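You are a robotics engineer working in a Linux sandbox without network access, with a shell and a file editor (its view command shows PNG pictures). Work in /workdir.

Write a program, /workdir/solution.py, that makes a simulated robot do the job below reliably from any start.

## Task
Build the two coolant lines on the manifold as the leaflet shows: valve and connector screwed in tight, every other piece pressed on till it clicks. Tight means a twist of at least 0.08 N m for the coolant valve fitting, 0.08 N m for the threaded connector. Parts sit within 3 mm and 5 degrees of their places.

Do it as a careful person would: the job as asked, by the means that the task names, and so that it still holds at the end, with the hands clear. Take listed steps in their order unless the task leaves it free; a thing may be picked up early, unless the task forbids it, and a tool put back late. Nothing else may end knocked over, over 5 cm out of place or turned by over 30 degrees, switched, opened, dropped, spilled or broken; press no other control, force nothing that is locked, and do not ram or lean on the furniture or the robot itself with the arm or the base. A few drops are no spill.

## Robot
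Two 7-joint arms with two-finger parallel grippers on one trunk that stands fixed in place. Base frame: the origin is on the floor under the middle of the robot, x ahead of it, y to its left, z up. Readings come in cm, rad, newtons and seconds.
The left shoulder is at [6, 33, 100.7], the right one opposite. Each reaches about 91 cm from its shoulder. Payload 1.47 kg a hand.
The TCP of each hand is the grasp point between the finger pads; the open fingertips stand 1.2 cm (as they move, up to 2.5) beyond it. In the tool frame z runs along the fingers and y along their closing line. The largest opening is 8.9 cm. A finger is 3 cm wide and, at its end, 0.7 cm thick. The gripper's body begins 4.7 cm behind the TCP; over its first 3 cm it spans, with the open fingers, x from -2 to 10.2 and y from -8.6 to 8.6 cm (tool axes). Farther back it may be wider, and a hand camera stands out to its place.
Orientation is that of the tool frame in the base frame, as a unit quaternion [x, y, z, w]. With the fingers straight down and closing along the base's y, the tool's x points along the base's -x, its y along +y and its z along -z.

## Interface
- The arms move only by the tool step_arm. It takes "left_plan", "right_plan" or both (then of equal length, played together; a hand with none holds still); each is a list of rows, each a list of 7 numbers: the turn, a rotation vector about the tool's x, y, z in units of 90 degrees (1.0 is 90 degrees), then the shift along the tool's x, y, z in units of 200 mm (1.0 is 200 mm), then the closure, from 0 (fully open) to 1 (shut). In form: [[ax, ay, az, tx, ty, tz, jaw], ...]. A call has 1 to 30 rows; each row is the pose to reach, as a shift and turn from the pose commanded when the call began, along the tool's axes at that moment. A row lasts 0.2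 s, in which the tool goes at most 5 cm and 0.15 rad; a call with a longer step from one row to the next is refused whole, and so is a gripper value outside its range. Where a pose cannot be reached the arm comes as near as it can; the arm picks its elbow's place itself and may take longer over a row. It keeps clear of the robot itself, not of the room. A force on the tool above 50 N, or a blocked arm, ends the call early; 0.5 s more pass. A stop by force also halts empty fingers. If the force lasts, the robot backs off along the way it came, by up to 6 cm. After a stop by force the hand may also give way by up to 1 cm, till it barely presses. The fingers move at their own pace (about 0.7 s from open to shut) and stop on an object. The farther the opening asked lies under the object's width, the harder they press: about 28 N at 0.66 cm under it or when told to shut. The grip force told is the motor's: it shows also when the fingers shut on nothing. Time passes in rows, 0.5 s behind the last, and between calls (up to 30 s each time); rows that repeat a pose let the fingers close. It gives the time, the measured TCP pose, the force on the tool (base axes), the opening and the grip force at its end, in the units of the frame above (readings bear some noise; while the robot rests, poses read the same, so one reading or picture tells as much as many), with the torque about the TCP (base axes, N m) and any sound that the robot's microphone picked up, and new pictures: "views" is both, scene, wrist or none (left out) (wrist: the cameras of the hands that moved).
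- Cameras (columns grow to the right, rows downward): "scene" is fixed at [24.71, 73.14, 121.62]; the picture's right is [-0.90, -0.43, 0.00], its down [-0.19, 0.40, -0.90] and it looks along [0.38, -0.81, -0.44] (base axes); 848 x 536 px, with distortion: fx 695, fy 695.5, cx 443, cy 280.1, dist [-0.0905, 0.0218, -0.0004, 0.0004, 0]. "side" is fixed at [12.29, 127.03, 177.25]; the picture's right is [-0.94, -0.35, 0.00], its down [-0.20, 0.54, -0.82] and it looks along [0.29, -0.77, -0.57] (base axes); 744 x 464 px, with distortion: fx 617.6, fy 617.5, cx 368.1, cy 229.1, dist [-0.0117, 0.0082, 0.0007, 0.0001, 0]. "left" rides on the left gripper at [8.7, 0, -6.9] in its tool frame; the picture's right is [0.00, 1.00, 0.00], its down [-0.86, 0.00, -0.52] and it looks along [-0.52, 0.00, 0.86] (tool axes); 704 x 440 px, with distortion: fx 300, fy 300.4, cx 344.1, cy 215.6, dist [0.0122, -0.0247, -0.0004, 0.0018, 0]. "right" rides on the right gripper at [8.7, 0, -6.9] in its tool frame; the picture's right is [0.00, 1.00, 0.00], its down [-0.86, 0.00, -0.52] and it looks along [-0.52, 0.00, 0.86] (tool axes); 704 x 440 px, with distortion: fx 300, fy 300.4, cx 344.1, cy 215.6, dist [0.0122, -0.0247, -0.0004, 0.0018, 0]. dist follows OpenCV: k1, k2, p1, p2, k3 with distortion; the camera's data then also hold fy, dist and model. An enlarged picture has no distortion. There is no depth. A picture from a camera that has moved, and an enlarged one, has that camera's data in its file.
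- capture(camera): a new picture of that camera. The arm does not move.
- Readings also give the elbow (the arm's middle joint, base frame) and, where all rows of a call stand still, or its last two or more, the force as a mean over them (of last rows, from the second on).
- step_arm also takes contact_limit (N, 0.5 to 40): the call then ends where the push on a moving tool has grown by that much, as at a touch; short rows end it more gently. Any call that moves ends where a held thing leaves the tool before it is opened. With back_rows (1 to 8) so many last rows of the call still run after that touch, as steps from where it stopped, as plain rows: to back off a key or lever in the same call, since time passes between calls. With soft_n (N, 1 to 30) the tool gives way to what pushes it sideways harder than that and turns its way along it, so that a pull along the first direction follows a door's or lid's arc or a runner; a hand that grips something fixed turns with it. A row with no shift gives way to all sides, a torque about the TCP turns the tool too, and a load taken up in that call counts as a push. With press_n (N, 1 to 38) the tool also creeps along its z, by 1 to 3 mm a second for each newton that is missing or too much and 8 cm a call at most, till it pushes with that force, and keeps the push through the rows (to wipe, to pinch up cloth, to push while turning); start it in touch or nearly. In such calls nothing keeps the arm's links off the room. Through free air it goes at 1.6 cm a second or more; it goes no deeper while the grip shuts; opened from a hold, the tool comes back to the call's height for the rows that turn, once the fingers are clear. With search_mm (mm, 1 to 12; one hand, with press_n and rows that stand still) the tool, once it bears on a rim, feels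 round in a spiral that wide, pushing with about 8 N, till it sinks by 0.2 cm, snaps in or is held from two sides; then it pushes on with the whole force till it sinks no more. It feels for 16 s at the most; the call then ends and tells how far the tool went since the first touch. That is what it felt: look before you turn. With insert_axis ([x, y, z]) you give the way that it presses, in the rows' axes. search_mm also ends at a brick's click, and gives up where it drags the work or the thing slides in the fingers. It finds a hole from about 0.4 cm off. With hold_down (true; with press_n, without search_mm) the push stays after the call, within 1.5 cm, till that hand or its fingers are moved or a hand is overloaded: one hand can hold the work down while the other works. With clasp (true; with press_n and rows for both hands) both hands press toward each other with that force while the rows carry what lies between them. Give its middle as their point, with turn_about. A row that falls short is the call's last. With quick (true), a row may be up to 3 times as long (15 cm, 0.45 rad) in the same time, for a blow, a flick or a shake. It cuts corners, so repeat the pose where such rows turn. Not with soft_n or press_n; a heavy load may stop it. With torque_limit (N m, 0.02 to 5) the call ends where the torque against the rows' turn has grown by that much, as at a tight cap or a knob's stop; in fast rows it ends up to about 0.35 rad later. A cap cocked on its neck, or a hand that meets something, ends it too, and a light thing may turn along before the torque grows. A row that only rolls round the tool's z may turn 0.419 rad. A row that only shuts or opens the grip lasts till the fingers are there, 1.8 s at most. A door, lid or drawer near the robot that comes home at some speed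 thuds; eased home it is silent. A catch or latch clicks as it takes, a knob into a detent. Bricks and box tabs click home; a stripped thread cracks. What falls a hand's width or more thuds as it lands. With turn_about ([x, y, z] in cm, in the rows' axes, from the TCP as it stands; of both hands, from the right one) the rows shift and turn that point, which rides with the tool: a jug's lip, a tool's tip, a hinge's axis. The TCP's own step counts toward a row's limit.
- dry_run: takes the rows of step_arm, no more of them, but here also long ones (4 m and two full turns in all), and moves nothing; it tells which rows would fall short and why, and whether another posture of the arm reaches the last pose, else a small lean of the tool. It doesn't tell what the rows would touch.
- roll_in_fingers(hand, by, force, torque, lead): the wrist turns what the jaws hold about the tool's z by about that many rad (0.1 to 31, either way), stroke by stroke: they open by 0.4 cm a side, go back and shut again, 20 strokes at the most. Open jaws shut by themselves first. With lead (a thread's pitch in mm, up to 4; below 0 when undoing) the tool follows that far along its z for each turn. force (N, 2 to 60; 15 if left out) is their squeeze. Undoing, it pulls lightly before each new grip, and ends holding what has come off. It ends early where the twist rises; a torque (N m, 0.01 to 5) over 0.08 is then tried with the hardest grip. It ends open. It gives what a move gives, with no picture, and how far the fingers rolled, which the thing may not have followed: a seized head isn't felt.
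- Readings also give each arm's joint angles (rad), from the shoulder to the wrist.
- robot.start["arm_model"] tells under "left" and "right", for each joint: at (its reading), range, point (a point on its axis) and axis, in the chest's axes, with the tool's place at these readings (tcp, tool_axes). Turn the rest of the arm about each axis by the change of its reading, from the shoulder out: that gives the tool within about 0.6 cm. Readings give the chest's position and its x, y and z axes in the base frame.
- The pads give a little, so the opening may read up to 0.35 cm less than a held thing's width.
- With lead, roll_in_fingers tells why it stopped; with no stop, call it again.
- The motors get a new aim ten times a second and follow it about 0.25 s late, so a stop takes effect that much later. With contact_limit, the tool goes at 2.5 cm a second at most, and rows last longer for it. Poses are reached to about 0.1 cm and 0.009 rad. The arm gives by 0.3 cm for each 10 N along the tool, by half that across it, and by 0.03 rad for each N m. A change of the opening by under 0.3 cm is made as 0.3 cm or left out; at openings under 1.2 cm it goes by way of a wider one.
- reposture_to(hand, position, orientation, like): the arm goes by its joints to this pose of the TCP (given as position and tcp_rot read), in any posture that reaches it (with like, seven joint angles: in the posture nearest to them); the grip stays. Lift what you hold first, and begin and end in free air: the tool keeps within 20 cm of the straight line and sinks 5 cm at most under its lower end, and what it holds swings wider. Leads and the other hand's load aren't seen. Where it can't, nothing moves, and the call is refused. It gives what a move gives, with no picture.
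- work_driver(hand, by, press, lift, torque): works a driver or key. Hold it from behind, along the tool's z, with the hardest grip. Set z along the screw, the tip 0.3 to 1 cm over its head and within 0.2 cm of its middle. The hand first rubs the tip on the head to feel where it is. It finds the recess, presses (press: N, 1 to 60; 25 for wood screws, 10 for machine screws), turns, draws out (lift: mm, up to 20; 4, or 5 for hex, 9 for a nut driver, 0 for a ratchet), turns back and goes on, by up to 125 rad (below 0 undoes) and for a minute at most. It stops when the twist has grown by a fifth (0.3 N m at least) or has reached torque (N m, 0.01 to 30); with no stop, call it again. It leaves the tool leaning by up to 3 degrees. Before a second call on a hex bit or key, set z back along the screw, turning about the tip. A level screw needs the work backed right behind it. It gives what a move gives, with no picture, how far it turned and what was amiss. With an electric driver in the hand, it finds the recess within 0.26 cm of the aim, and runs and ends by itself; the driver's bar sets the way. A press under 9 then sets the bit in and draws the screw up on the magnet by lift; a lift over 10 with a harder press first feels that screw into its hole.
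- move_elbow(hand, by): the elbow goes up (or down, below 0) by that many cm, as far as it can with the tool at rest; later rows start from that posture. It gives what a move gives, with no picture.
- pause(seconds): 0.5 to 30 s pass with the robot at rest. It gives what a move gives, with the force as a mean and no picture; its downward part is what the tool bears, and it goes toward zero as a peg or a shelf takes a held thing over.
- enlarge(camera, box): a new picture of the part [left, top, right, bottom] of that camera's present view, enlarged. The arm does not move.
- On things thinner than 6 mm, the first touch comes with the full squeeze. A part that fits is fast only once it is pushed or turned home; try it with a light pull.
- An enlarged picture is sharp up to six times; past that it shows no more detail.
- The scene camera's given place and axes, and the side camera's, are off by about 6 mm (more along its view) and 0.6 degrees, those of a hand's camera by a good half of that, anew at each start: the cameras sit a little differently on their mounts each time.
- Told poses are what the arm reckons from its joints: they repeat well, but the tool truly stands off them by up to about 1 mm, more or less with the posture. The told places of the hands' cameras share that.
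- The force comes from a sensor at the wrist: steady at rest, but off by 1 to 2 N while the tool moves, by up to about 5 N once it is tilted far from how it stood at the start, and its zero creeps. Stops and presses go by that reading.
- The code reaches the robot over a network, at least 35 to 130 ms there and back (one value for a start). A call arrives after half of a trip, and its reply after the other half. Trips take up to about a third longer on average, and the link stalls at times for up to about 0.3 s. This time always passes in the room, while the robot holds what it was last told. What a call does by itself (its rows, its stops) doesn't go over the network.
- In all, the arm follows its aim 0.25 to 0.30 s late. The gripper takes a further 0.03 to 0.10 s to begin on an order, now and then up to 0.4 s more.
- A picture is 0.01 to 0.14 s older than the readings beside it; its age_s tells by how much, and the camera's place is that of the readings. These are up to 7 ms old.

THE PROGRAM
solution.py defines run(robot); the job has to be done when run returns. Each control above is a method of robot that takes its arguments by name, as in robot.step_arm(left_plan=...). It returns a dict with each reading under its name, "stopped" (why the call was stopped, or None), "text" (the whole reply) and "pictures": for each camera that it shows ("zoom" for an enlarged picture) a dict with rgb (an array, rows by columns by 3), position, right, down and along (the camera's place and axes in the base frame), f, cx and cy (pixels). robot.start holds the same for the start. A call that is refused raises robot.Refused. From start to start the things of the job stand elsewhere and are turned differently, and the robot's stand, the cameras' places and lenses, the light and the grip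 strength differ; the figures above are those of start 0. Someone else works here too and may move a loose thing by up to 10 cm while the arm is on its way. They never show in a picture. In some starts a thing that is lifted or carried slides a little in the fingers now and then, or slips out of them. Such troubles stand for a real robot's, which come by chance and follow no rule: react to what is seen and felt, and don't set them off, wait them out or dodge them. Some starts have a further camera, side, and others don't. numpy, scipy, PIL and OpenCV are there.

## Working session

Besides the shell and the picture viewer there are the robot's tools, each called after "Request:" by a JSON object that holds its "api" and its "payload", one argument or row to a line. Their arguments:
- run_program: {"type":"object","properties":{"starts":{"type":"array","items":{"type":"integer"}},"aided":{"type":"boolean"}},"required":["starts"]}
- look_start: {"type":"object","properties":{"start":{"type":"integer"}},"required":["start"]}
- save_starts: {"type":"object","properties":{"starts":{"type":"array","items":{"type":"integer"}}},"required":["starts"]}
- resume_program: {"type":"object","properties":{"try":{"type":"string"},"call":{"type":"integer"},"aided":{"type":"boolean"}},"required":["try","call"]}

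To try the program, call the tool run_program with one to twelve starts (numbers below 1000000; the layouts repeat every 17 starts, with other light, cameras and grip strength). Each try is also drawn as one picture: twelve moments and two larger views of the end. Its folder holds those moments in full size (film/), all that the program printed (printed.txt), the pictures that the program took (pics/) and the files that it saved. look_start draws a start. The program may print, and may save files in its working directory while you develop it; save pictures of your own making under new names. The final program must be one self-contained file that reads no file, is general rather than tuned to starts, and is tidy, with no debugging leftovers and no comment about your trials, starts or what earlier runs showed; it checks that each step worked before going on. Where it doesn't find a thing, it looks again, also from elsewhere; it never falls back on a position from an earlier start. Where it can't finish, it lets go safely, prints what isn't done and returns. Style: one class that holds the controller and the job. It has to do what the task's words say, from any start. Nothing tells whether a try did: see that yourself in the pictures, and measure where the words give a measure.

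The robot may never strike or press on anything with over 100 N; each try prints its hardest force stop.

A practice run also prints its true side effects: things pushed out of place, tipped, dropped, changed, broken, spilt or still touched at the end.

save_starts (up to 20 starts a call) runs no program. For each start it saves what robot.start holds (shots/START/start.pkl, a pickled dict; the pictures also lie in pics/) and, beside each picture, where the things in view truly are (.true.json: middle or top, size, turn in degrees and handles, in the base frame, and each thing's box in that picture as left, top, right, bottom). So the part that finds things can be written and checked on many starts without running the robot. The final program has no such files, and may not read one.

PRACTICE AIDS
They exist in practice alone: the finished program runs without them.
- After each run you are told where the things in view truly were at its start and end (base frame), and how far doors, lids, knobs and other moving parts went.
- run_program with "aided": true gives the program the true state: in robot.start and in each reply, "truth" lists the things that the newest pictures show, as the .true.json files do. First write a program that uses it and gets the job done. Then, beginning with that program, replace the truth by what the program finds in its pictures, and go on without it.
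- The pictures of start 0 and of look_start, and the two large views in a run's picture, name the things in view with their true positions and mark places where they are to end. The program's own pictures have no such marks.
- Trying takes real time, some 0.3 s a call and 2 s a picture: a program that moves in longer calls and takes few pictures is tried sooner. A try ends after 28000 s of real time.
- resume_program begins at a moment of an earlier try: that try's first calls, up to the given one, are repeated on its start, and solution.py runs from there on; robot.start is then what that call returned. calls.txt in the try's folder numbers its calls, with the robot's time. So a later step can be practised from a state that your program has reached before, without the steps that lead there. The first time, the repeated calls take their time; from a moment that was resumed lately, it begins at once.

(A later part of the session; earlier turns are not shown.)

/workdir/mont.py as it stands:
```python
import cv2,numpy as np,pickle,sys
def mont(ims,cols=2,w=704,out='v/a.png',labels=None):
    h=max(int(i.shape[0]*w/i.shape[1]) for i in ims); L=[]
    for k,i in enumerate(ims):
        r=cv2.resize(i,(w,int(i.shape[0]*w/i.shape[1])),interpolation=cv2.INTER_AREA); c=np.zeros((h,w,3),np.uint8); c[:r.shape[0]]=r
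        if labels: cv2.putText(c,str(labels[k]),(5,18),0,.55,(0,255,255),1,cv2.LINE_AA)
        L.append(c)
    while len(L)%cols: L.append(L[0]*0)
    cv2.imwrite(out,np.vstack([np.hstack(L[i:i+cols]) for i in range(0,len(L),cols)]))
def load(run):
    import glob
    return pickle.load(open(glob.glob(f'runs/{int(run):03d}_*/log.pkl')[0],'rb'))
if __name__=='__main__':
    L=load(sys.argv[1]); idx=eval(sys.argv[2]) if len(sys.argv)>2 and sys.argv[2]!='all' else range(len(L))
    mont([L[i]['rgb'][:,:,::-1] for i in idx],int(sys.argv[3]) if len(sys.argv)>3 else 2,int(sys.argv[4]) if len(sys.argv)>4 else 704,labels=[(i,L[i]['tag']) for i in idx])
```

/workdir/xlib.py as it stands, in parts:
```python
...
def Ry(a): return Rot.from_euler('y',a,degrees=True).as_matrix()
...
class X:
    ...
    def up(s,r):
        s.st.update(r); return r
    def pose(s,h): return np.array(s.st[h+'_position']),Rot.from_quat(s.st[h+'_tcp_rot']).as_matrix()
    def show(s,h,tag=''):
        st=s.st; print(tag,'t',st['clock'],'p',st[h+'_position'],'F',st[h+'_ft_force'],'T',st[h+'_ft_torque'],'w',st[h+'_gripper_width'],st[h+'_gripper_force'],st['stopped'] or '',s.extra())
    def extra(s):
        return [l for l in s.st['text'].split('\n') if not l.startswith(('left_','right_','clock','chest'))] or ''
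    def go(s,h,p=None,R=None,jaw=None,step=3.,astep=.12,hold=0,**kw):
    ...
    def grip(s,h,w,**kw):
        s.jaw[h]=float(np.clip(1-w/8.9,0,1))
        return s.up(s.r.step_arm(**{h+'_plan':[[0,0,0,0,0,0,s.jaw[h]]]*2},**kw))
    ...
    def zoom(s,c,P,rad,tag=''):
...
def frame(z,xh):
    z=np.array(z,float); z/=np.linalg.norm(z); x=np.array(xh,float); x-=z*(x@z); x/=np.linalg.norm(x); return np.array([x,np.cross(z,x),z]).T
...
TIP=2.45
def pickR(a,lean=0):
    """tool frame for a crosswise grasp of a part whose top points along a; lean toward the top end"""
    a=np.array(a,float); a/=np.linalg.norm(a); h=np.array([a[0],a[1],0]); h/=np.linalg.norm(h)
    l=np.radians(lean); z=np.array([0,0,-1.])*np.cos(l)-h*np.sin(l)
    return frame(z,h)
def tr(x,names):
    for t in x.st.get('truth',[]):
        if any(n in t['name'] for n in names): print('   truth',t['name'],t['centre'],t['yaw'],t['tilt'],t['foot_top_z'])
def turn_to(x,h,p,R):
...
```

View /workdir/v/a.png

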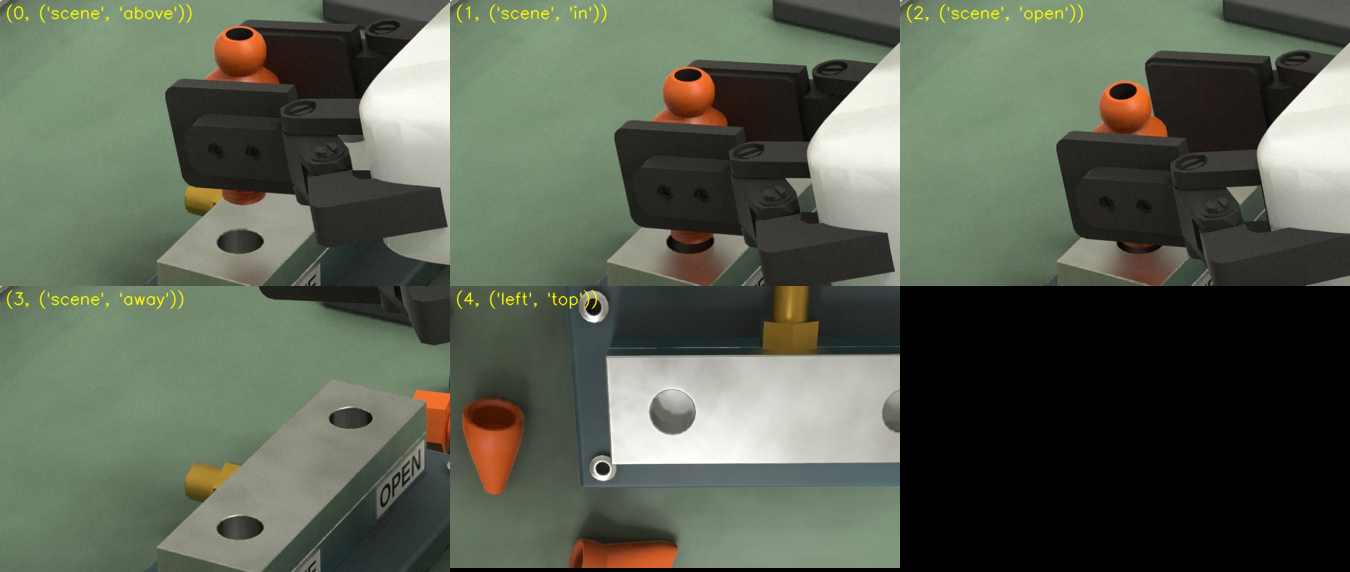

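```bash
cd /workdir; sed -i "s/if not l.startswith(('left_','right_','clock','chest'))\]/if not l.startswith(('left_','right_','clock','chest','left joints','right joints'))]/; s/st\['stopped'\] or '',s.extra()/s.extra()/" xlib.py; cat >> xlib.py <<'E'
def press(x,h,axis,n,rows=5,**kw):
    p,R=x.pose(h)
    r=x.up(x.r.step_arm(**{h+'_plan':[[0,0,0,0,0,0,x.jaw[h]]]*rows},press_n=n,insert_axis=[float(v) for v in R.T@np.array(axis,float)],**kw)); x.show(h,'press'); return r
E
cat > e3.py <<'E'
def run(robot):
    x=X(robot); h='left'; depth=TIP-0.6
    port=np.array([62,8.5,76.0])
    p,R=x.pose(h); p=p+[0.04,.68,0]
    def look(tag):
        x.zoom('scene',port+[0,0,2.5],4,tag); x.up(robot.capture(camera='scene')); tr(x,['valve'])
    x.go(h,p-[0,0,3.0],R); x.show(h); look('above')
    try: press(x,h,[0,0,-1],8,search_mm=3)
    except robot.Refused as e: print(e)
    look('in')
    try: press(x,h,[0,0,-1],15,rows=8)
    except robot.Refused as e: print(e)
    look('in')
    x.grip(h,4.4); x.show(h,'open'); look('open')
    p,R=x.pose(h); x.go(h,p+[-3,0,0],R,step=1); x.go(h,p+[-3,0,8],R); look('away')
    x.go(h,[60,8.5,92],pickR([1,0,0],0)); print(x.st['left_joint angles'])
    x.zoom(h,port+[0,0,2],4,'top')
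E
cat xlib.py e3.py > solution.py
```

```text
(no output)
```

Request:
{"api": "resume_program", "payload": {
  "try": "010_start0",
  "call": 10,
  "aided": true
}}

```text
start 0: the program ran to its end; ended at 49 s after 18 calls; force stops 0; side effects: none; picture: runs/012_start0/film.png
truly, at the start (base frame, cm): coolant valve fitting middle [52.1, 17.0, 72.9], turned -149.0 degrees; threaded connector middle [61.8, -3.1, 73.0], turned 103.0 degrees; short hose piece middle [60.2, -6.9, 73.0], turned 15.0 degrees; two-way branch middle [63.4, 23.3, 73.9], turned 179.0 degrees; round nozzle middle [68.2, 15.7, 72.8], turned -95.0 degrees; round nozzle middle [60.0, 14.8, 72.8], turned 27.0 degrees; long hose piece middle [74.7, 11.9, 73.0], turned 12.0 degrees; flat nozzle middle [54.9, 10.9, 72.8], turned -21.0 degrees; hose board middle [62.0, -17.3, 73.0], turned -90.0 degrees; hose board middle [64.1, 27.7, 73.0], turned -92.0 degrees; knurled chuck nut middle [58.2, 41.7, 74.3], turned -90.0 degrees; spares box middle [62.0, -32.8, 74.2], turned 4.0 degrees; depth stop middle [64.8, 41.7, 74.5], turned -90.0 degrees; chuck parts board middle [64.0, 41.7, 73.2], turned -90.0 degrees; long steel blank middle [70.6, 41.7, 77.2], turned -90.0 degrees; spares box middle [63.0, -41.8, 74.2], turned -3.0 degrees
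truly, at the end (base frame, cm): coolant valve fitting middle [62.1, 9.3, 77.8], turned 165.0 degrees; threaded connector middle [61.8, -3.1, 73.0], turned 103.0 degrees; short hose piece middle [60.2, -6.9, 73.0], turned 15.0 degrees; two-way branch middle [63.4, 23.3, 73.9], turned 179.0 degrees; round nozzle middle [68.2, 15.7, 72.8], turned -95.0 degrees; round nozzle middle [60.0, 14.8, 72.8], turned 27.0 degrees; long hose piece middle [74.7, 11.9, 73.0], turned 12.0 degrees; flat nozzle middle [54.9, 10.9, 72.8], turned -21.0 degrees; coolant line leaflet middle [86.4, 6.0, 86.7], turned -90.0 degrees; hose board middle [64.1, 27.7, 73.0], turned -92.0 degrees; hose board middle [62.0, -17.3, 73.0], turned -90.0 degrees; spares box middle [62.0, -32.8, 74.2], turned 4.0 degrees; spares box middle [63.0, -41.8, 74.2], turned -3.0 degrees; knurled chuck nut middle [58.2, 41.7, 74.3], turned -90.0 degrees; depth stop middle [64.8, 41.7, 74.5], turned -90.0 degrees; long steel blank middle [70.6, 41.7, 77.2], turned -90.0 degrees
 t 26.6 p [60.18, 8.78, 79.61] F [-0.7, -1.1, -0.8] T [0.04, -0.13, 0.12] w 3.17 28.0 
   truth coolant valve fitting [62.1, 8.9, 78.5] 164.0 0 [75.8, 81.3]
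press t 38.5 p [60.17, 9.17, 78.8] F [-1.0, -1.1, 0.4] T [0.01, -0.14, 0.15] w 3.17 27.3 ['the left tool went since the first touch: [-0.08, 0.41, -0.49]', 'stopped in row 5 (left hand): it sank and bears again, or is held from two sides; the commanded pose is now the measured one']
   truth coolant valve fitting [62.1, 9.3, 77.8] 165.0 0 [75.1, 80.5]
press t 41.0 p [60.15, 9.17, 78.76] F [-7.9, 1.9, 15.0] T [0.13, -0.26, 0.14] w 3.17 27.8 
   truth coolant valve fitting [62.1, 9.3, 77.8] 165.0 0 [75.1, 80.5]
open t 43.2 p [60.15, 9.18, 78.76] F [-0.4, -1.2, -0.3] T [0.04, -0.08, 0.13] w 4.37 0.0 
   truth coolant valve fitting [62.1, 9.3, 77.8] 165.0 0 [75.1, 80.5]
   truth coolant valve fitting [62.1, 9.3, 77.8] 165.0 0 [75.1, 80.5]
[0.321, 0.457, 0.127, 1.571, -0.058, 1.119, 0.464]
```

```bash
cd /workdir; rm v/a.png; python3 mont.py 12 all 3 450; cat runs/012*/calls.txt | tail -4
```

```text
25 46.0 s enlarge
26 46.1 s capture
27 49.3 s step_arm
28 49.3 s enlarge
```

View /workdir/v/a.png

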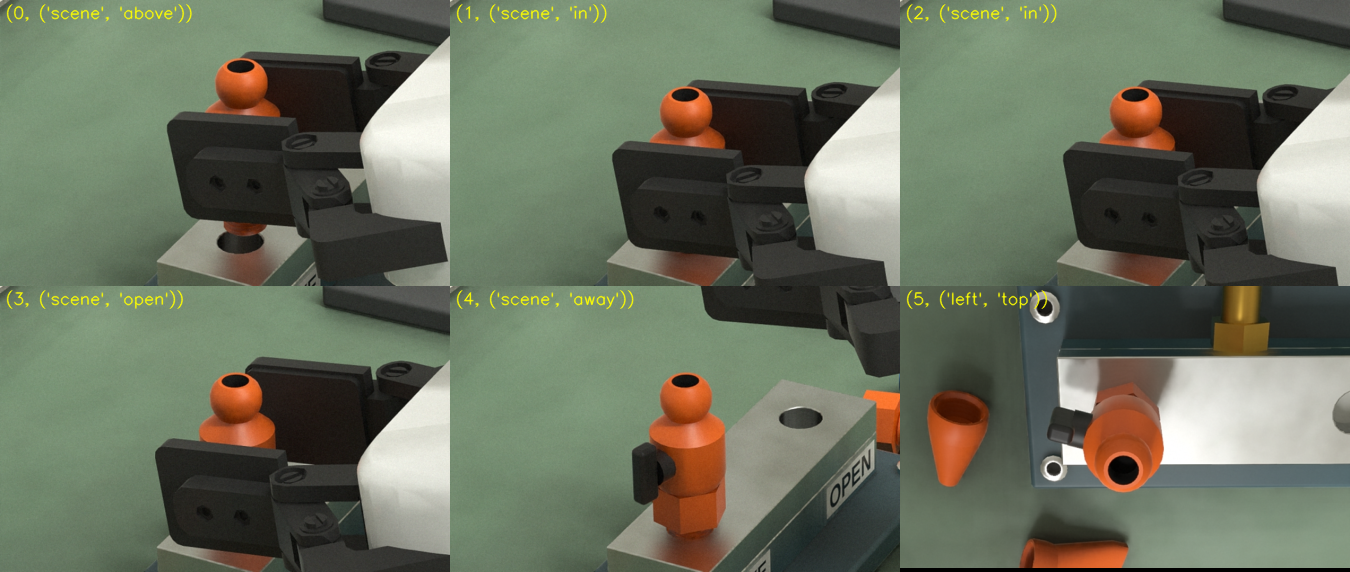

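```bash
cd /workdir; cat > e3.py <<'E'
def run(robot):
    x=X(robot); h='left'
    port=np.array([61.97,8.82,75.6])
    def look(tag):
        x.zoom('scene',port+[0,0,2.5],4,tag); x.up(robot.capture(camera='scene')); tr(x,['valve'])
    R=pickR([1,0,0],0)
    x.go(h,port+[0,0,9],R,jaw=1-3/8.9); x.go(h,port+[0,0,3.75+TIP],R,step=1); x.show(h); look('pre')
    for i in range(3):
        r=x.up(robot.roll_in_fingers(hand=h,by=[6.28,25,3][i],force=15,torque=.15,lead=1.4)); x.show(h,'roll'); print(x.st['left_joint angles'],x.st['left_tcp_rot']); look('roll')
E
cat xlib.py e3.py > solution.py
```

```text
(no output)
```

Request:
{"api": "resume_program", "payload": {
  "try": "012_start0",
  "call": 27,
  "aided": true
}}

```text
start 0: the program ran to its end; ended at 145 s after 13 calls; force stops 0; side effects: none; picture: runs/013_start0/film.png
truly, at the start (base frame, cm): coolant valve fitting middle [52.1, 17.0, 72.9], turned -149.0 degrees; threaded connector middle [61.8, -3.1, 73.0], turned 103.0 degrees; short hose piece middle [60.2, -6.9, 73.0], turned 15.0 degrees; two-way branch middle [63.4, 23.3, 73.9], turned 179.0 degrees; round nozzle middle [68.2, 15.7, 72.8], turned -95.0 degrees; round nozzle middle [60.0, 14.8, 72.8], turned 27.0 degrees; long hose piece middle [74.7, 11.9, 73.0], turned 12.0 degrees; flat nozzle middle [54.9, 10.9, 72.8], turned -21.0 degrees; hose board middle [62.0, -17.3, 73.0], turned -90.0 degrees; hose board middle [64.1, 27.7, 73.0], turned -92.0 degrees; knurled chuck nut middle [58.2, 41.7, 74.3], turned -90.0 degrees; spares box middle [62.0, -32.8, 74.2], turned 4.0 degrees; depth stop middle [64.8, 41.7, 74.5], turned -90.0 degrees; chuck parts board middle [64.0, 41.7, 73.2], turned -90.0 degrees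; long steel blank middle [70.6, 41.7, 77.2], turned -90.0 degrees; spares box middle [63.0, -41.8, 74.2], turned -3.0 degrees
truly, at the end (base frame, cm): coolant valve fitting middle [62.1, 9.3, 77.4], turned 164.0 degrees; threaded connector middle [61.8, -3.1, 73.0], turned 103.0 degrees; short hose piece middle [60.2, -6.9, 73.0], turned 15.0 degrees; two-way branch middle [63.4, 23.3, 73.9], turned 179.0 degrees; round nozzle middle [68.2, 15.7, 72.8], turned -95.0 degrees; round nozzle middle [60.0, 14.8, 72.8], turned 27.0 degrees; long hose piece middle [74.7, 11.9, 73.0], turned 12.0 degrees; flat nozzle middle [54.9, 10.9, 72.8], turned -21.0 degrees; hose board middle [64.1, 27.7, 73.0], turned -92.0 degrees; coolant line leaflet middle [86.4, 6.0, 86.7], turned -90.0 degrees; hose board middle [62.0, -17.3, 73.0], turned -90.0 degrees; depth stop middle [64.8, 41.7, 74.5], turned -90.0 degrees; knurled chuck nut middle [58.2, 41.7, 74.3], turned -90.0 degrees; chuck parts board middle [64.0, 41.7, 73.2], turned -90.0 degrees; spares box middle [62.0, -32.8, 74.2], turned 4.0 degrees; long steel blank middle [70.6, 41.7, 77.2], turned -90.0 degrees
 t 51.9 p [61.94, 8.82, 81.87] F [0.0, -0.4, 0.5] T [0.06, 0.0, -0.01] w 2.95 0.1 
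   truth coolant valve fitting [62.1, 9.3, 77.8] 165.0 0 [75.1, 80.5]
roll t 70.9 p [62.03, 8.66, 81.77] F [-0.2, -0.2, -0.2] T [0.02, -0.03, 0.0] w 2.23 0.1 ['fingers rolled: 6.283', 'strokes: 3']
[-0.099, 0.749, 0.66, 1.578, -0.529, 0.991, -2.424] [0.002, 1.0, 0.001, 0.004]
   truth coolant valve fitting [62.1, 9.3, 77.7] 165.0 0 [75.0, 80.4]
roll t 133.9 p [61.97, 8.69, 81.6] F [-0.1, -0.2, -0.2] T [0.03, -0.01, 0.0] w 2.23 0.0 ['fingers rolled: 12.025', 'strokes: 7', 'stopped: the twist at the wrist rose to the torque asked for']
[0.194, 0.66, 0.278, 1.583, -0.232, 0.935, -0.737] [0.799, -0.602, -0.004, -0.008]
   truth coolant valve fitting [62.1, 9.3, 77.4] 164.0 0 [74.7, 80.1]
roll t 144.9 p [61.96, 8.7, 81.59] F [-0.2, -0.1, -0.1] T [0.01, -0.03, -0.01] w 2.23 0.1 ['fingers rolled: 0.017', 'strokes: 2', 'stopped: the twist at the wrist rose to the torque asked for']
[0.19, 0.66, 0.283, 1.583, -0.236, 0.937, -0.761] [0.791, -0.612, -0.005, -0.007]
   truth coolant valve fitting [62.1, 9.3, 77.4] 164.0 0 [74.7, 80.1]
```

```bash
cd /workdir; rm v/a.png; python3 mont.py 13 all 4 350; cat runs/013*/calls.txt | tail -4
```

```text
37 134.1 s capture
38 144.9 s roll_in_fingers
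39 145.0 s enlarge
40 145.1 s capture
```

View /workdir/v/a.png

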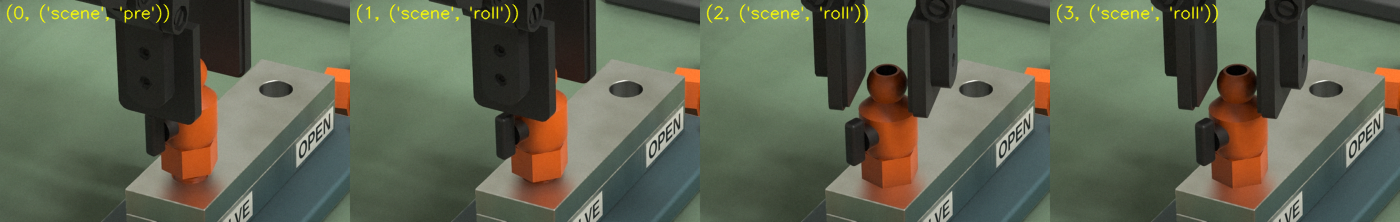

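```bash
cd /workdir
cat > e4.py <<'E'
def run(robot):
    x=X(robot); h='left'
    port=np.array([61.97,8.82,75.6])
    def look(tag,P,names,r=5):
        x.zoom('scene',P,r,tag); x.up(robot.capture(camera='scene')); tr(x,names)
    p,R=x.pose(h); x.go(h,p+[0,0,8],R)
    def ax(yaw,tilt): return np.array([np.cos(np.radians(yaw))*np.sin(np.radians(tilt)),np.sin(np.radians(yaw))*np.sin(np.radians(tilt)),np.cos(np.radians(tilt))])
    def do(name,C,a,half,gs,ztab,lean,wopen,ball,nn):
        R=pickR(a,lean); O=np.array(C)-a*half; G=O+a*gs
        low=max(abs(R[2,0])*1.5,0); d=TIP-(G[2]-ztab-.2-low)/-R[2,2]
        p=G-R[:,2]*d
        x.go(h,[58,8,92],pickR([1,0,0],0)); x.go(h,p+[0,0,14],R,jaw=1-wopen/8.9); x.go(h,p+[0,0,2.5],R); x.go(h,p,R,step=1,contact_limit=8); x.show(h,name)
        x.grip(h,0); x.show(h,'grip'); P,Q=x.pose(h); o=Q.T@(O-P); b=Q.T@a; o[1]=0;b[1]=0
        x.go(h,p+[0,0,14],R); P,Q=x.pose(h); x.zoom(h,P+Q[:,2]*d,4,name)
        e=np.arctan2(-b[2],b[0]); R2=frame([np.cos(e),0,-np.sin(e)],[0,0,1]); print('pitch',np.degrees(e),R2@b,o)
        p=np.array(ball)-R2@o
        x.go(h,[55,12,94],pickR([1,0,0],0)); x.go(h,p+[-2,0,5],R2); print(x.st['left_joint angles'])
        x.go(h,p+[0,0,1],R2); x.show(h,'above'); look('above',np.array(ball)+[0,0,1.5],nn); print('ball level z',p[2])
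        for i in range(12):
            x.go(h,p+[0,0,.6-.15*i],R2,step=.2,hold=2); x.show(h,'dn')
            if 'click' in x.st['text'] or x.st[h+'_ft_force'][2]>33: break
        look('in',np.array(ball)+[0,0,1.5],nn)
        x.grip(h,wopen); x.show(h,'open'); p,R=x.pose(h); x.go(h,p+[-4,0,0],R,step=1); x.go(h,p+[-5,0,5],R); look('away',np.array(ball)+[0,0,1.5],nn)
    do('short',[60.2,-6.9,73.0],ax(17,91),2.15,1.9,72,8,2.8,[61.97,8.82,79.55],['short','valve'])
E
cat xlib.py e4.py > solution.py
```

```text
(no output)
```

Request:
{"api": "resume_program", "payload": {
  "try": "013_start0",
  "call": 38,
  "aided": true
}}

```text
start 0: the program ran to its end; ended at 187 s after 32 calls; force stops 0; side effects: none; picture: runs/014_start0/film.png
truly, at the start (base frame, cm): coolant valve fitting middle [52.1, 17.0, 72.9], turned -149.0 degrees; threaded connector middle [61.8, -3.1, 73.0], turned 103.0 degrees; short hose piece middle [60.2, -6.9, 73.0], turned 15.0 degrees; two-way branch middle [63.4, 23.3, 73.9], turned 179.0 degrees; round nozzle middle [68.2, 15.7, 72.8], turned -95.0 degrees; round nozzle middle [60.0, 14.8, 72.8], turned 27.0 degrees; long hose piece middle [74.7, 11.9, 73.0], turned 12.0 degrees; flat nozzle middle [54.9, 10.9, 72.8], turned -21.0 degrees; hose board middle [62.0, -17.3, 73.0], turned -90.0 degrees; hose board middle [64.1, 27.7, 73.0], turned -92.0 degrees; knurled chuck nut middle [58.2, 41.7, 74.3], turned -90.0 degrees; spares box middle [62.0, -32.8, 74.2], turned 4.0 degrees; depth stop middle [64.8, 41.7, 74.5], turned -90.0 degrees; chuck parts board middle [64.0, 41.7, 73.2], turned -90.0 degrees; long steel blank middle [70.6, 41.7, 77.2], turned -90.0 degrees; spares box middle [63.0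, -41.8, 74.2], turned -3.0 degrees
truly, at the end (base frame, cm): coolant valve fitting middle [62.1, 9.3, 77.4], turned 164.0 degrees; threaded connector middle [61.8, -3.1, 73.0], turned 103.0 degrees; short hose piece middle [63.0, 18.9, 73.0], turned -180.0 degrees; two-way branch middle [63.5, 23.4, 73.9], turned -178.0 degrees; round nozzle middle [68.2, 15.7, 72.8], turned -95.0 degrees; round nozzle middle [59.0, 14.8, 72.8], turned 45.0 degrees; long hose piece middle [74.7, 11.9, 73.0], turned 12.0 degrees; flat nozzle middle [54.9, 10.9, 72.8], turned -21.0 degrees; hose board middle [64.1, 27.7, 73.0], turned -92.0 degrees; hose board middle [62.0, -17.3, 73.0], turned -90.0 degrees; coolant line leaflet middle [86.4, 6.0, 86.7], turned -90.0 degrees; spares box middle [62.0, -32.8, 74.2], turned 4.0 degrees; knurled chuck nut middle [58.2, 41.7, 74.3], turned -90.0 degrees; depth stop middle [64.8, 41.7, 74.5], turned -90.0 degrees; chuck parts board middle [64.0, 41.7, 73.2], turned -90.0 degrees; spares box middle [63.0, -41.8, 74.2], turned -3.0 degrees
short t 154.2 p [60.23, -6.94, 74.88] F [0.2, -0.2, 0.1] T [0.01, 0.02, -0.01] w 2.76 0.1 
grip t 155.7 p [60.22, -6.94, 74.89] F [0.1, 0.2, -0.2] T [-0.04, 0.03, 0.0] w 2.04 28.6 
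pitch 6.881396055611492 [0. 0. 1.] [-1.883  0.     2.131]
[0.661, 0.391, -0.002, 2.365, -2.423, 1.152, 2.89]
above t 164.1 p [60.09, 8.89, 82.64] F [-0.9, -1.3, -0.5] T [0.03, -0.1, 0.15] w 2.04 27.9 
   truth coolant valve fitting [62.1, 9.3, 77.4] 164.0 0 [74.7, 80.1]
   truth short hose piece [62.0, 9.1, 82.6] -179.0 1 [80.4, 84.8]
ball level z 81.67456665993413
dn t 165.8 p [60.07, 8.8, 82.27] F [-0.4, -1.1, -0.5] T [0.02, -0.09, 0.11] w 2.04 28.3 
dn t 167.0 p [60.07, 8.85, 82.2] F [-0.6, -1.1, -0.4] T [0.03, -0.08, 0.12] w 2.04 28.1 
dn t 168.4 p [60.1, 8.74, 81.93] F [-0.7, -1.1, -0.6] T [0.02, -0.12, 0.11] w 2.04 27.6 
dn t 169.6 p [60.07, 8.8, 81.88] F [-0.6, -1.9, 0.8] T [-0.01, -0.11, 0.09] w 2.04 27.5 
dn t 171.0 p [60.1, 8.75, 81.81] F [-1.7, -3.4, 3.1] T [-0.05, -0.1, 0.07] w 2.04 28.0 
dn t 172.5 p [60.1, 8.72, 81.48] F [0.6, -5.8, 1.2] T [-0.07, -0.18, 0.08] w 2.04 28.1 
dn t 173.7 p [60.07, 8.71, 81.4] F [1.6, -6.4, 1.7] T [-0.09, -0.16, 0.01] w 2.04 28.5 
dn t 175.1 p [60.08, 8.71, 81.38] F [-0.7, -6.1, 3.9] T [-0.06, -0.17, 0.01] w 2.04 28.1 
dn t 176.5 p [60.08, 8.72, 81.36] F [-2.4, -6.2, 8.9] T [-0.05, -0.2, 0.01] w 2.04 27.8 
dn t 178.1 p [60.1, 8.7, 81.33] F [-6.0, -6.3, 15.5] T [-0.07, -0.29, 0.01] w 2.04 27.8 
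dn t 179.8 p [60.18, 8.7, 81.16] F [-5.2, -6.9, 20.4] T [-0.08, -0.44, -0.01] w 2.04 27.8 
dn t 181.4 p [60.24, 8.68, 80.92] F [-4.4, -8.0, 23.7] T [-0.07, -0.5, 0.01] w 2.04 27.6 
   truth coolant valve fitting [62.1, 9.3, 77.4] 164.0 0 [74.7, 80.1]
   truth short hose piece [62.1, 8.8, 81.3] -178.0 1 [79.2, 83.5]
open t 183.6 p [60.23, 8.67, 80.95] F [-0.8, -1.3, -0.5] T [0.02, -0.11, 0.14] w 2.81 0.1 
   truth coolant valve fitting [62.1, 9.3, 77.4] 164.0 0 [74.7, 80.1]
   truth short hose piece [63.0, 18.9, 73.0] -180.0 91 [71.8, 74.2]
```

```bash
cd /workdir; rm v/a.png; python3 mont.py 14 all 4 400; cat runs/014*/calls.txt | tail -4
```

```text
67 185.3 s step_arm
68 186.5 s step_arm
69 186.6 s enlarge
70 186.7 s capture
```

View /workdir/v/a.png

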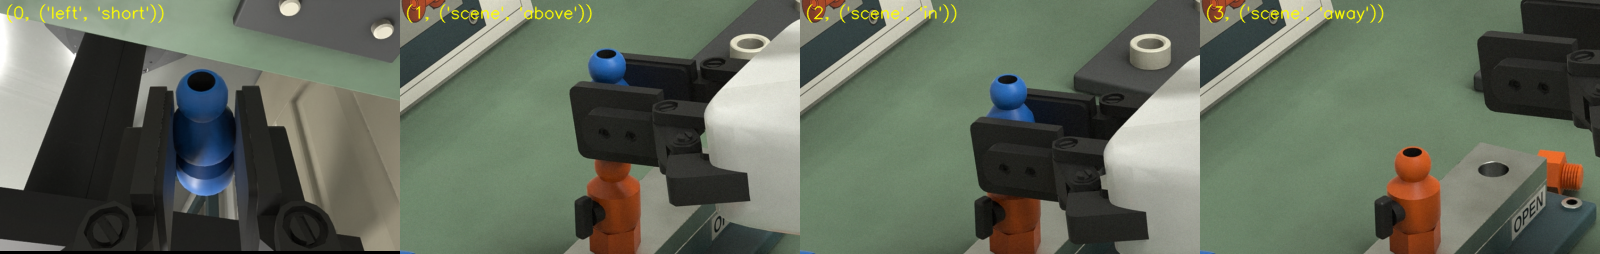

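```bash
cd /workdir; sed -i "s/^    do('short'.*/    do('long',[74.7,11.9,73.0],ax(12,90),3.85,2.1,72,0,2.9,[61.97,8.70,79.55],['long'])/; s/x.go(h,p+\[0,0,14\],R,jaw/x.go(h,p+[-3,0,12],R,jaw/; s/x.go(h,p+\[0,0,14\],R); P/x.go(h,p+[-3,0,12],R); P/; s/range(12)/range(14)/; s/R2,step=.2,hold=2); x.show(h,'dn')/R2,step=.2,hold=2,views='scene'); x.show(h,'dn'); tr(x,nn)/" e4.py; cat xlib.py e4.py > solution.py
```

```text
(no output)
```

Request:
{"api": "resume_program", "payload": {
  "try": "013_start0",
  "call": 38,
  "aided": true
}}

```text
start 0: the program ran to its end; ended at 190 s after 34 calls; force stops 0; side effects: none; picture: runs/015_start0/film.png
truly, at the start (base frame, cm): coolant valve fitting middle [52.1, 17.0, 72.9], turned -149.0 degrees; threaded connector middle [61.8, -3.1, 73.0], turned 103.0 degrees; short hose piece middle [60.2, -6.9, 73.0], turned 15.0 degrees; two-way branch middle [63.4, 23.3, 73.9], turned 179.0 degrees; round nozzle middle [68.2, 15.7, 72.8], turned -95.0 degrees; round nozzle middle [60.0, 14.8, 72.8], turned 27.0 degrees; long hose piece middle [74.7, 11.9, 73.0], turned 12.0 degrees; flat nozzle middle [54.9, 10.9, 72.8], turned -21.0 degrees; hose board middle [62.0, -17.3, 73.0], turned -90.0 degrees; hose board middle [64.1, 27.7, 73.0], turned -92.0 degrees; knurled chuck nut middle [58.2, 41.7, 74.3], turned -90.0 degrees; spares box middle [62.0, -32.8, 74.2], turned 4.0 degrees; depth stop middle [64.8, 41.7, 74.5], turned -90.0 degrees; chuck parts board middle [64.0, 41.7, 73.2], turned -90.0 degrees; long steel blank middle [70.6, 41.7, 77.2], turned -90.0 degrees; spares box middle [63.0, -41.8, 74.2], turned -3.0 degrees
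truly, at the end (base frame, cm): coolant valve fitting middle [61.6, 9.1, 77.4], turned -126.0 degrees; threaded connector middle [61.8, -3.1, 73.0], turned 103.0 degrees; short hose piece middle [60.2, -6.9, 73.0], turned 15.0 degrees; two-way branch middle [63.4, 23.3, 73.9], turned 179.0 degrees; round nozzle middle [68.2, 15.7, 72.8], turned -95.0 degrees; round nozzle middle [60.0, 14.8, 72.8], turned 27.0 degrees; long hose piece middle [62.0, 8.8, 83.1], turned -113.0 degrees; flat nozzle middle [54.9, 10.9, 72.8], turned -21.0 degrees; hose board middle [64.1, 27.7, 73.0], turned -92.0 degrees; hose board middle [62.0, -17.3, 73.0], turned -90.0 degrees; coolant line leaflet middle [86.8, 6.0, 86.7], turned -91.0 degrees; spares box middle [62.0, -32.8, 74.2], turned 4.0 degrees; knurled chuck nut middle [58.2, 41.7, 74.3], turned -90.0 degrees; depth stop middle [64.8, 41.7, 74.5], turned -90.0 degrees; chuck parts board middle [64.0, 41.7, 73.2], turned -90.0 degrees; spares box middle [63.0, -41.8, 74.2], turned -3.0 degrees
0 [73.0, 81.5]
dn t 170.2 p [60.43, 8.69, 81.55] F [0.6, -1.2, -0.8] T [0.0, -0.06, 0.1] w 1.99 27.8 
   truth long hose piece [62.0, 8.8, 83.3] 178.0 0 [79.5, 87.2]
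   truth long steel blank [70.6, 41.7, 77.2] -90.0 0 [73.0, 81.5]
dn t 171.5 p [60.42, 8.7, 81.5] F [1.9, -1.8, 0.5] T [-0.02, -0.16, 0.09] w 1.99 28.1 
   truth long hose piece [62.0, 8.8, 83.3] 178.0 0 [79.4, 87.1]
   truth long steel blank [70.6, 41.7, 77.2] -90.0 0 [73.0, 81.5]
dn t 172.9 p [60.41, 8.69, 81.4] F [1.9, -1.6, 2.6] T [-0.01, -0.17, 0.06] w 1.99 27.3 
   truth long hose piece [62.0, 8.8, 83.2] 178.0 0 [79.3, 87.0]
   truth long steel blank [70.6, 41.7, 77.2] -90.0 0 [73.0, 81.5]
dn t 174.4 p [60.4, 8.67, 81.38] F [0.4, -0.6, 7.3] T [0.0, -0.19, 0.1] w 1.99 28.1 
   truth long hose piece [62.0, 8.8, 83.2] 178.0 0 [79.3, 87.0]
   truth long steel blank [70.6, 41.7, 77.2] -90.0 0 [73.0, 81.5]
dn t 176.0 p [60.41, 8.66, 81.37] F [-1.2, -0.6, 13.6] T [0.02, -0.24, 0.12] w 1.99 28.2 
   truth long hose piece [62.0, 8.8, 83.2] 178.0 0 [79.3, 87.0]
   truth long steel blank [70.6, 41.7, 77.2] -90.0 0 [73.0, 81.5]
dn t 177.7 p [60.44, 8.64, 81.24] F [-4.9, 0.2, 22.1] T [0.05, -0.29, 0.12] w 1.99 27.6 ['heard: snap']
   truth long hose piece [62.0, 8.8, 83.1] 178.0 0 [79.2, 86.9]
   truth long steel blank [70.6, 41.7, 77.2] -90.0 0 [73.0, 81.5]
dn t 179.3 p [60.5, 8.65, 80.78] F [-2.5, -0.8, 22.3] T [-0.03, -0.42, 0.14] w 1.99 27.7 
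   truth long hose piece [62.0, 8.8, 83.1] 178.0 0 [79.2, 86.9]
   truth long steel blank [70.6, 41.7, 77.2] -90.0 0 [73.0, 81.5]
dn t 180.8 p [60.5, 8.65, 80.73] F [-1.7, -1.0, 25.4] T [0.01, -0.42, 0.14] w 1.99 27.9 
   truth long hose piece [62.0, 8.8, 83.1] 177.0 0 [79.2, 86.9]
   truth long steel blank [70.6, 41.7, 77.2] -90.0 0 [73.0, 81.5]
dn t 182.2 p [60.48, 8.65, 80.43] F [1.9, -1.9, 24.8] T [-0.01, -0.41, 0.1] w 1.99 27.2 
   truth long hose piece [62.0, 8.8, 83.1] 177.0 0 [79.2, 86.9]
   truth long steel blank [70.6, 41.7, 77.2] -90.0 0 [73.0, 81.5]
dn t 183.7 p [60.43, 8.66, 80.19] F [3.0, -3.1, 24.1] T [-0.01, -0.42, 0.08] w 1.99 27.7 
   truth long hose piece [62.0, 8.8, 83.1] 178.0 0 [79.2, 86.9]
   truth long steel blank [70.6, 41.7, 77.2] -90.0 0 [73.0, 81.5]
   truth long hose piece [62.0, 8.8, 83.1] 178.0 0 [79.2, 86.9]
   truth long steel blank [70.6, 41.7, 77.2] -90.0 0 [73.0, 81.5]
open t 185.1 p [60.47, 8.34, 80.16] F [6.2, -6.9, 21.1] T [0.24, -0.61, -0.08] w 2.81 0.1 
   truth long hose piece [62.0, 8.8, 83.1] -113.0 0 [79.2, 86.9]
```

```bash
cd /workdir; rm v/a.png; python3 mont.py 15 all 4 400; cat runs/015*/calls.txt | tail -9
```

```text
64 182.2 s step_arm
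65 183.7 s step_arm
66 183.8 s enlarge
67 183.9 s capture
68 185.1 s step_arm
69 187.3 s step_arm
70 189.3 s step_arm
71 189.4 s enlarge
72 189.5 s capture
```

View /workdir/v/a.png

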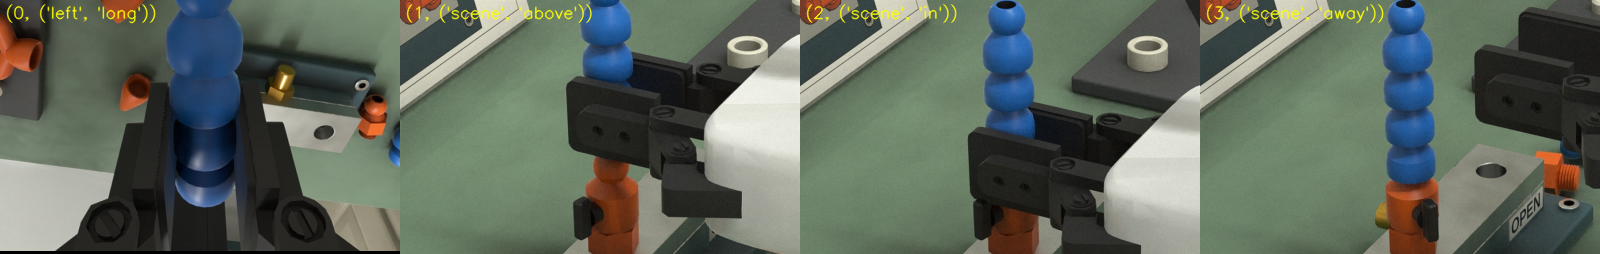

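```bash
cd /workdir
sed -n 47,54p runs/015*/calls.txt; head -12 runs/015*/printed.txt | cut -c1-150; sed -i "s/if any(n in t\['name'\] for n in names)/if any(n in t['name'] for n in names) and 'steel' not in t['name']/" xlib.py
cat > e5.py <<'E'
def run(robot):
    x=X(robot); h='left'
    def look(tag,r=6):
        x.zoom('scene',[62,8.8,82],r,tag); x.up(robot.capture(camera='scene')); tr(x,['long','valve'])
    p0,R0=x.pose(h); x.show(h)
    c=np.array([62,8.8,79.5]); pz=p0.copy(); pz[2]=81.6
    T=Ry(8); R=T@R0; p=c+T@(pz-c)
    x.go(h,p+[0,0,1],R); look('tilt')
    press(x,h,[0,0,-1],5,rows=10); look('5N')
    x.grip(h,2.9); look('open')
    p,R=x.pose(h); x.go(h,p+[-4,0,0],R,step=.7); look('away')
    x.grip(h,0)
    x.go(h,[56,8.8,91],R); x.go(h,[62,8.8,91],pickR([1,0,0],0)); x.go(h,[62,8.8,89.8]); 
    for n in (6,9,12,14,16,18,20,23,26):
        r=press(x,h,[0,0,-1],n,rows=6)
        if 'snap' in r['text']: break
    look('pressed')
    x.go(h,[62,8.8,92]); x.go(h,[62,11.5,92]); x.go(h,[62,11.5,88.5]); 
    for y in (10.2,10,9.8,9.6,9.4):
        x.go(h,[62,y,88.5],step=.3,hold=2); x.show(h,'side')
        if abs(x.st['left_ft_force'][1])>8: break
    look('side'); x.go(h,[62,11.5,88.5]); look('end')
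E
cat xlib.py e5.py > solution.py
```

```text
47 158.9 s step_arm
48 162.4 s step_arm
49 163.4 s step_arm
50 163.5 s enlarge
51 163.6 s capture
52 165.0 s step_arm
53 166.5 s step_arm
54 167.7 s step_arm
long t 153.8 p [72.91, 11.52, 74.64] F [-0.6, -0.2, 0.7] T [0.04, -0.13, 0.01] w 2.83 0.1 
grip t 155.0 p [72.9, 11.53, 74.6] F [0.1, 0.0, -0.3] T [0.0, 0.02, 0.0] w 1.99 27.7 
pitch -0.13764206885081703 [-0.  0.  1.] [-2.016  0.     1.595]
[0.674, 0.476, 0.012, 2.361, -2.442, 1.337, 2.943]
above t 163.4 p [60.39, 8.71, 82.56] F [-0.4, -1.4, -0.8] T [0.0, -0.11, 0.13] w 1.99 28.5 
   truth long hose piece [62.0, 8.9, 84.3] 178.0 1 [80.5, 88.2]
   truth long steel blank [70.6, 41.7, 77.2] -90.0 0 [73.0, 81.5]
ball level z 81.56245350823212
dn t 165.0 p [60.31, 8.59, 82.21] F [-0.9, -1.2, -0.3] T [-0.01, -0.03, 0.12] w 1.99 27.8 
   truth long hose piece [61.9, 8.7, 84.0] 178.0 1 [80.1, 87.9]
   truth long steel blank [70.6, 41.7, 77.2] -90.0 0 [73.0, 81.5]
dn t 166.5 p [60.39, 8.74, 82.01] F [-0.7, -1.5, -0.8] T [0.0, -0.12, 0.16] w 1.99 27.9 
```

Request:
{"api": "resume_program", "payload": {
  "try": "015_start0",
  "call": 49,
  "aided": true
}}

```text
start 0: the program ran to its end; ended at 203 s after 36 calls; force stops 0; side effects: none; picture: runs/016_start0/film.png
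truly, at the start (base frame, cm): coolant valve fitting middle [52.1, 17.0, 72.9], turned -149.0 degrees; threaded connector middle [61.8, -3.1, 73.0], turned 103.0 degrees; short hose piece middle [60.2, -6.9, 73.0], turned 15.0 degrees; two-way branch middle [63.4, 23.3, 73.9], turned 179.0 degrees; round nozzle middle [68.2, 15.7, 72.8], turned -95.0 degrees; round nozzle middle [60.0, 14.8, 72.8], turned 27.0 degrees; long hose piece middle [74.7, 11.9, 73.0], turned 12.0 degrees; flat nozzle middle [54.9, 10.9, 72.8], turned -21.0 degrees; hose board middle [62.0, -17.3, 73.0], turned -90.0 degrees; hose board middle [64.1, 27.7, 73.0], turned -92.0 degrees; knurled chuck nut middle [58.2, 41.7, 74.3], turned -90.0 degrees; spares box middle [62.0, -32.8, 74.2], turned 4.0 degrees; depth stop middle [64.8, 41.7, 74.5], turned -90.0 degrees; chuck parts board middle [64.0, 41.7, 73.2], turned -90.0 degrees; long steel blank middle [70.6, 41.7, 77.2], turned -90.0 degrees; spares box middle [63.0, -41.8, 74.2], turned -3.0 degrees
truly, at the end (base frame, cm): coolant valve fitting middle [62.1, 9.3, 77.4], turned 164.0 degrees; threaded connector middle [61.8, -3.1, 73.0], turned 103.0 degrees; short hose piece middle [60.2, -6.9, 73.0], turned 15.0 degrees; two-way branch middle [63.4, 23.3, 73.9], turned 179.0 degrees; round nozzle middle [68.2, 15.7, 72.8], turned -95.0 degrees; round nozzle middle [60.0, 14.8, 72.8], turned 27.0 degrees; long hose piece middle [62.0, 8.8, 83.1], turned 176.0 degrees; flat nozzle middle [54.9, 10.9, 72.8], turned -21.0 degrees; hose board middle [64.1, 27.7, 73.0], turned -92.0 degrees; coolant line leaflet middle [86.8, 6.0, 86.7], turned -91.0 degrees; hose board middle [62.0, -17.3, 73.0], turned -90.0 degrees; depth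 stop middle [64.8, 41.7, 74.5], turned -90.0 degrees; knurled chuck nut middle [58.2, 41.7, 74.3], turned -90.0 degrees; spares box middle [62.0, -32.8, 74.2], turned 4.0 degrees; long steel blank middle [70.6, 41.7, 77.2], turned -90.0 degrees; chuck parts board middle [64.0, 41.7, 73.2], turned -90.0 degrees
 t 163.4 p [60.4, 8.72, 82.57] F [-0.4, -1.4, -0.8] T [0.0, -0.11, 0.13] w 1.99 28.2 
   truth coolant valve fitting [62.1, 9.3, 77.4] 164.0 0 [74.7, 80.1]
   truth long hose piece [62.5, 8.8, 84.4] 178.0 8 [80.4, 88.3]
press t 167.3 p [60.69, 8.64, 81.6] F [-3.4, 0.2, 5.1] T [0.04, -0.19, 0.13] w 1.99 27.3 
   truth coolant valve fitting [62.1, 9.3, 77.4] 164.0 0 [74.7, 80.1]
   truth long hose piece [62.5, 8.8, 83.1] 178.0 8 [79.2, 87.1]
   truth coolant valve fitting [62.1, 9.3, 77.4] 164.0 0 [74.7, 80.1]
   truth long hose piece [62.0, 8.8, 83.2] 176.0 0 [79.3, 87.0]
   truth coolant valve fitting [62.1, 9.3, 77.4] 164.0 0 [74.7, 80.1]
   truth long hose piece [62.0, 8.8, 83.2] 176.0 0 [79.3, 87.0]
press t 181.1 p [62.01, 8.74, 89.51] F [-0.5, 0.1, 6.6] T [0.01, 0.01, 0.0] w 0.0 22.3 
press t 182.9 p [62.04, 8.71, 89.51] F [-0.6, 0.3, 9.1] T [0.02, 0.03, 0.0] w 0.0 21.5 
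press t 184.7 p [62.12, 8.67, 89.51] F [-0.8, 0.5, 11.8] T [0.04, 0.05, 0.0] w 0.0 22.1 
press t 186.5 p [62.16, 8.66, 89.5] F [-0.7, 0.3, 14.0] T [0.06, 0.05, 0.0] w 0.0 22.0 
press t 188.3 p [62.19, 8.64, 89.47] F [-0.5, 0.0, 16.0] T [0.09, 0.04, 0.0] w 0.0 22.0 
press t 190.1 p [62.35, 8.58, 89.46] F [-0.4, -0.6, 18.0] T [0.1, 0.01, 0.0] w 0.0 22.0 
press t 192.0 p [62.38, 8.56, 89.45] F [0.1, -0.5, 19.4] T [0.09, 0.03, 0.0] w 0.0 21.7 
press t 193.8 p [62.38, 8.54, 89.4] F [-1.9, 0.8, 23.4] T [0.08, 0.13, 0.02] w 0.0 22.5 ['heard: snap']
   truth coolant valve fitting [62.1, 9.3, 77.4] 164.0 0 [74.7, 80.1]
   truth long hose piece [62.2, 8.7, 83.0] 176.0 4 [79.1, 87.0]
side t 200.5 p [62.03, 10.49, 88.48] F [-1.0, 4.0, 1.6] T [0.1, 0.06, -0.02] w 0.0 22.4 
side t 201.9 p [62.03, 10.43, 88.46] F [-3.5, 9.9, 2.8] T [0.14, 0.09, -0.05] w 0.0 22.3 
   truth coolant valve fitting [62.1, 9.3, 77.4] 164.0 0 [74.7, 80.1]
   truth long hose piece [62.0, 8.8, 83.1] 176.0 1 [79.2, 86.9]
   truth coolant valve fitting [62.1, 9.3, 77.4] 164.0 0 [74.7, 80.1]
   truth long hose piece [62.0, 8.8, 83.1] 176.0 0 [79.2, 86.9]
```

```bash
cd /workdir; rm v/a.png; python3 mont.py 16 all 4 400
```

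```text
(no output)
```

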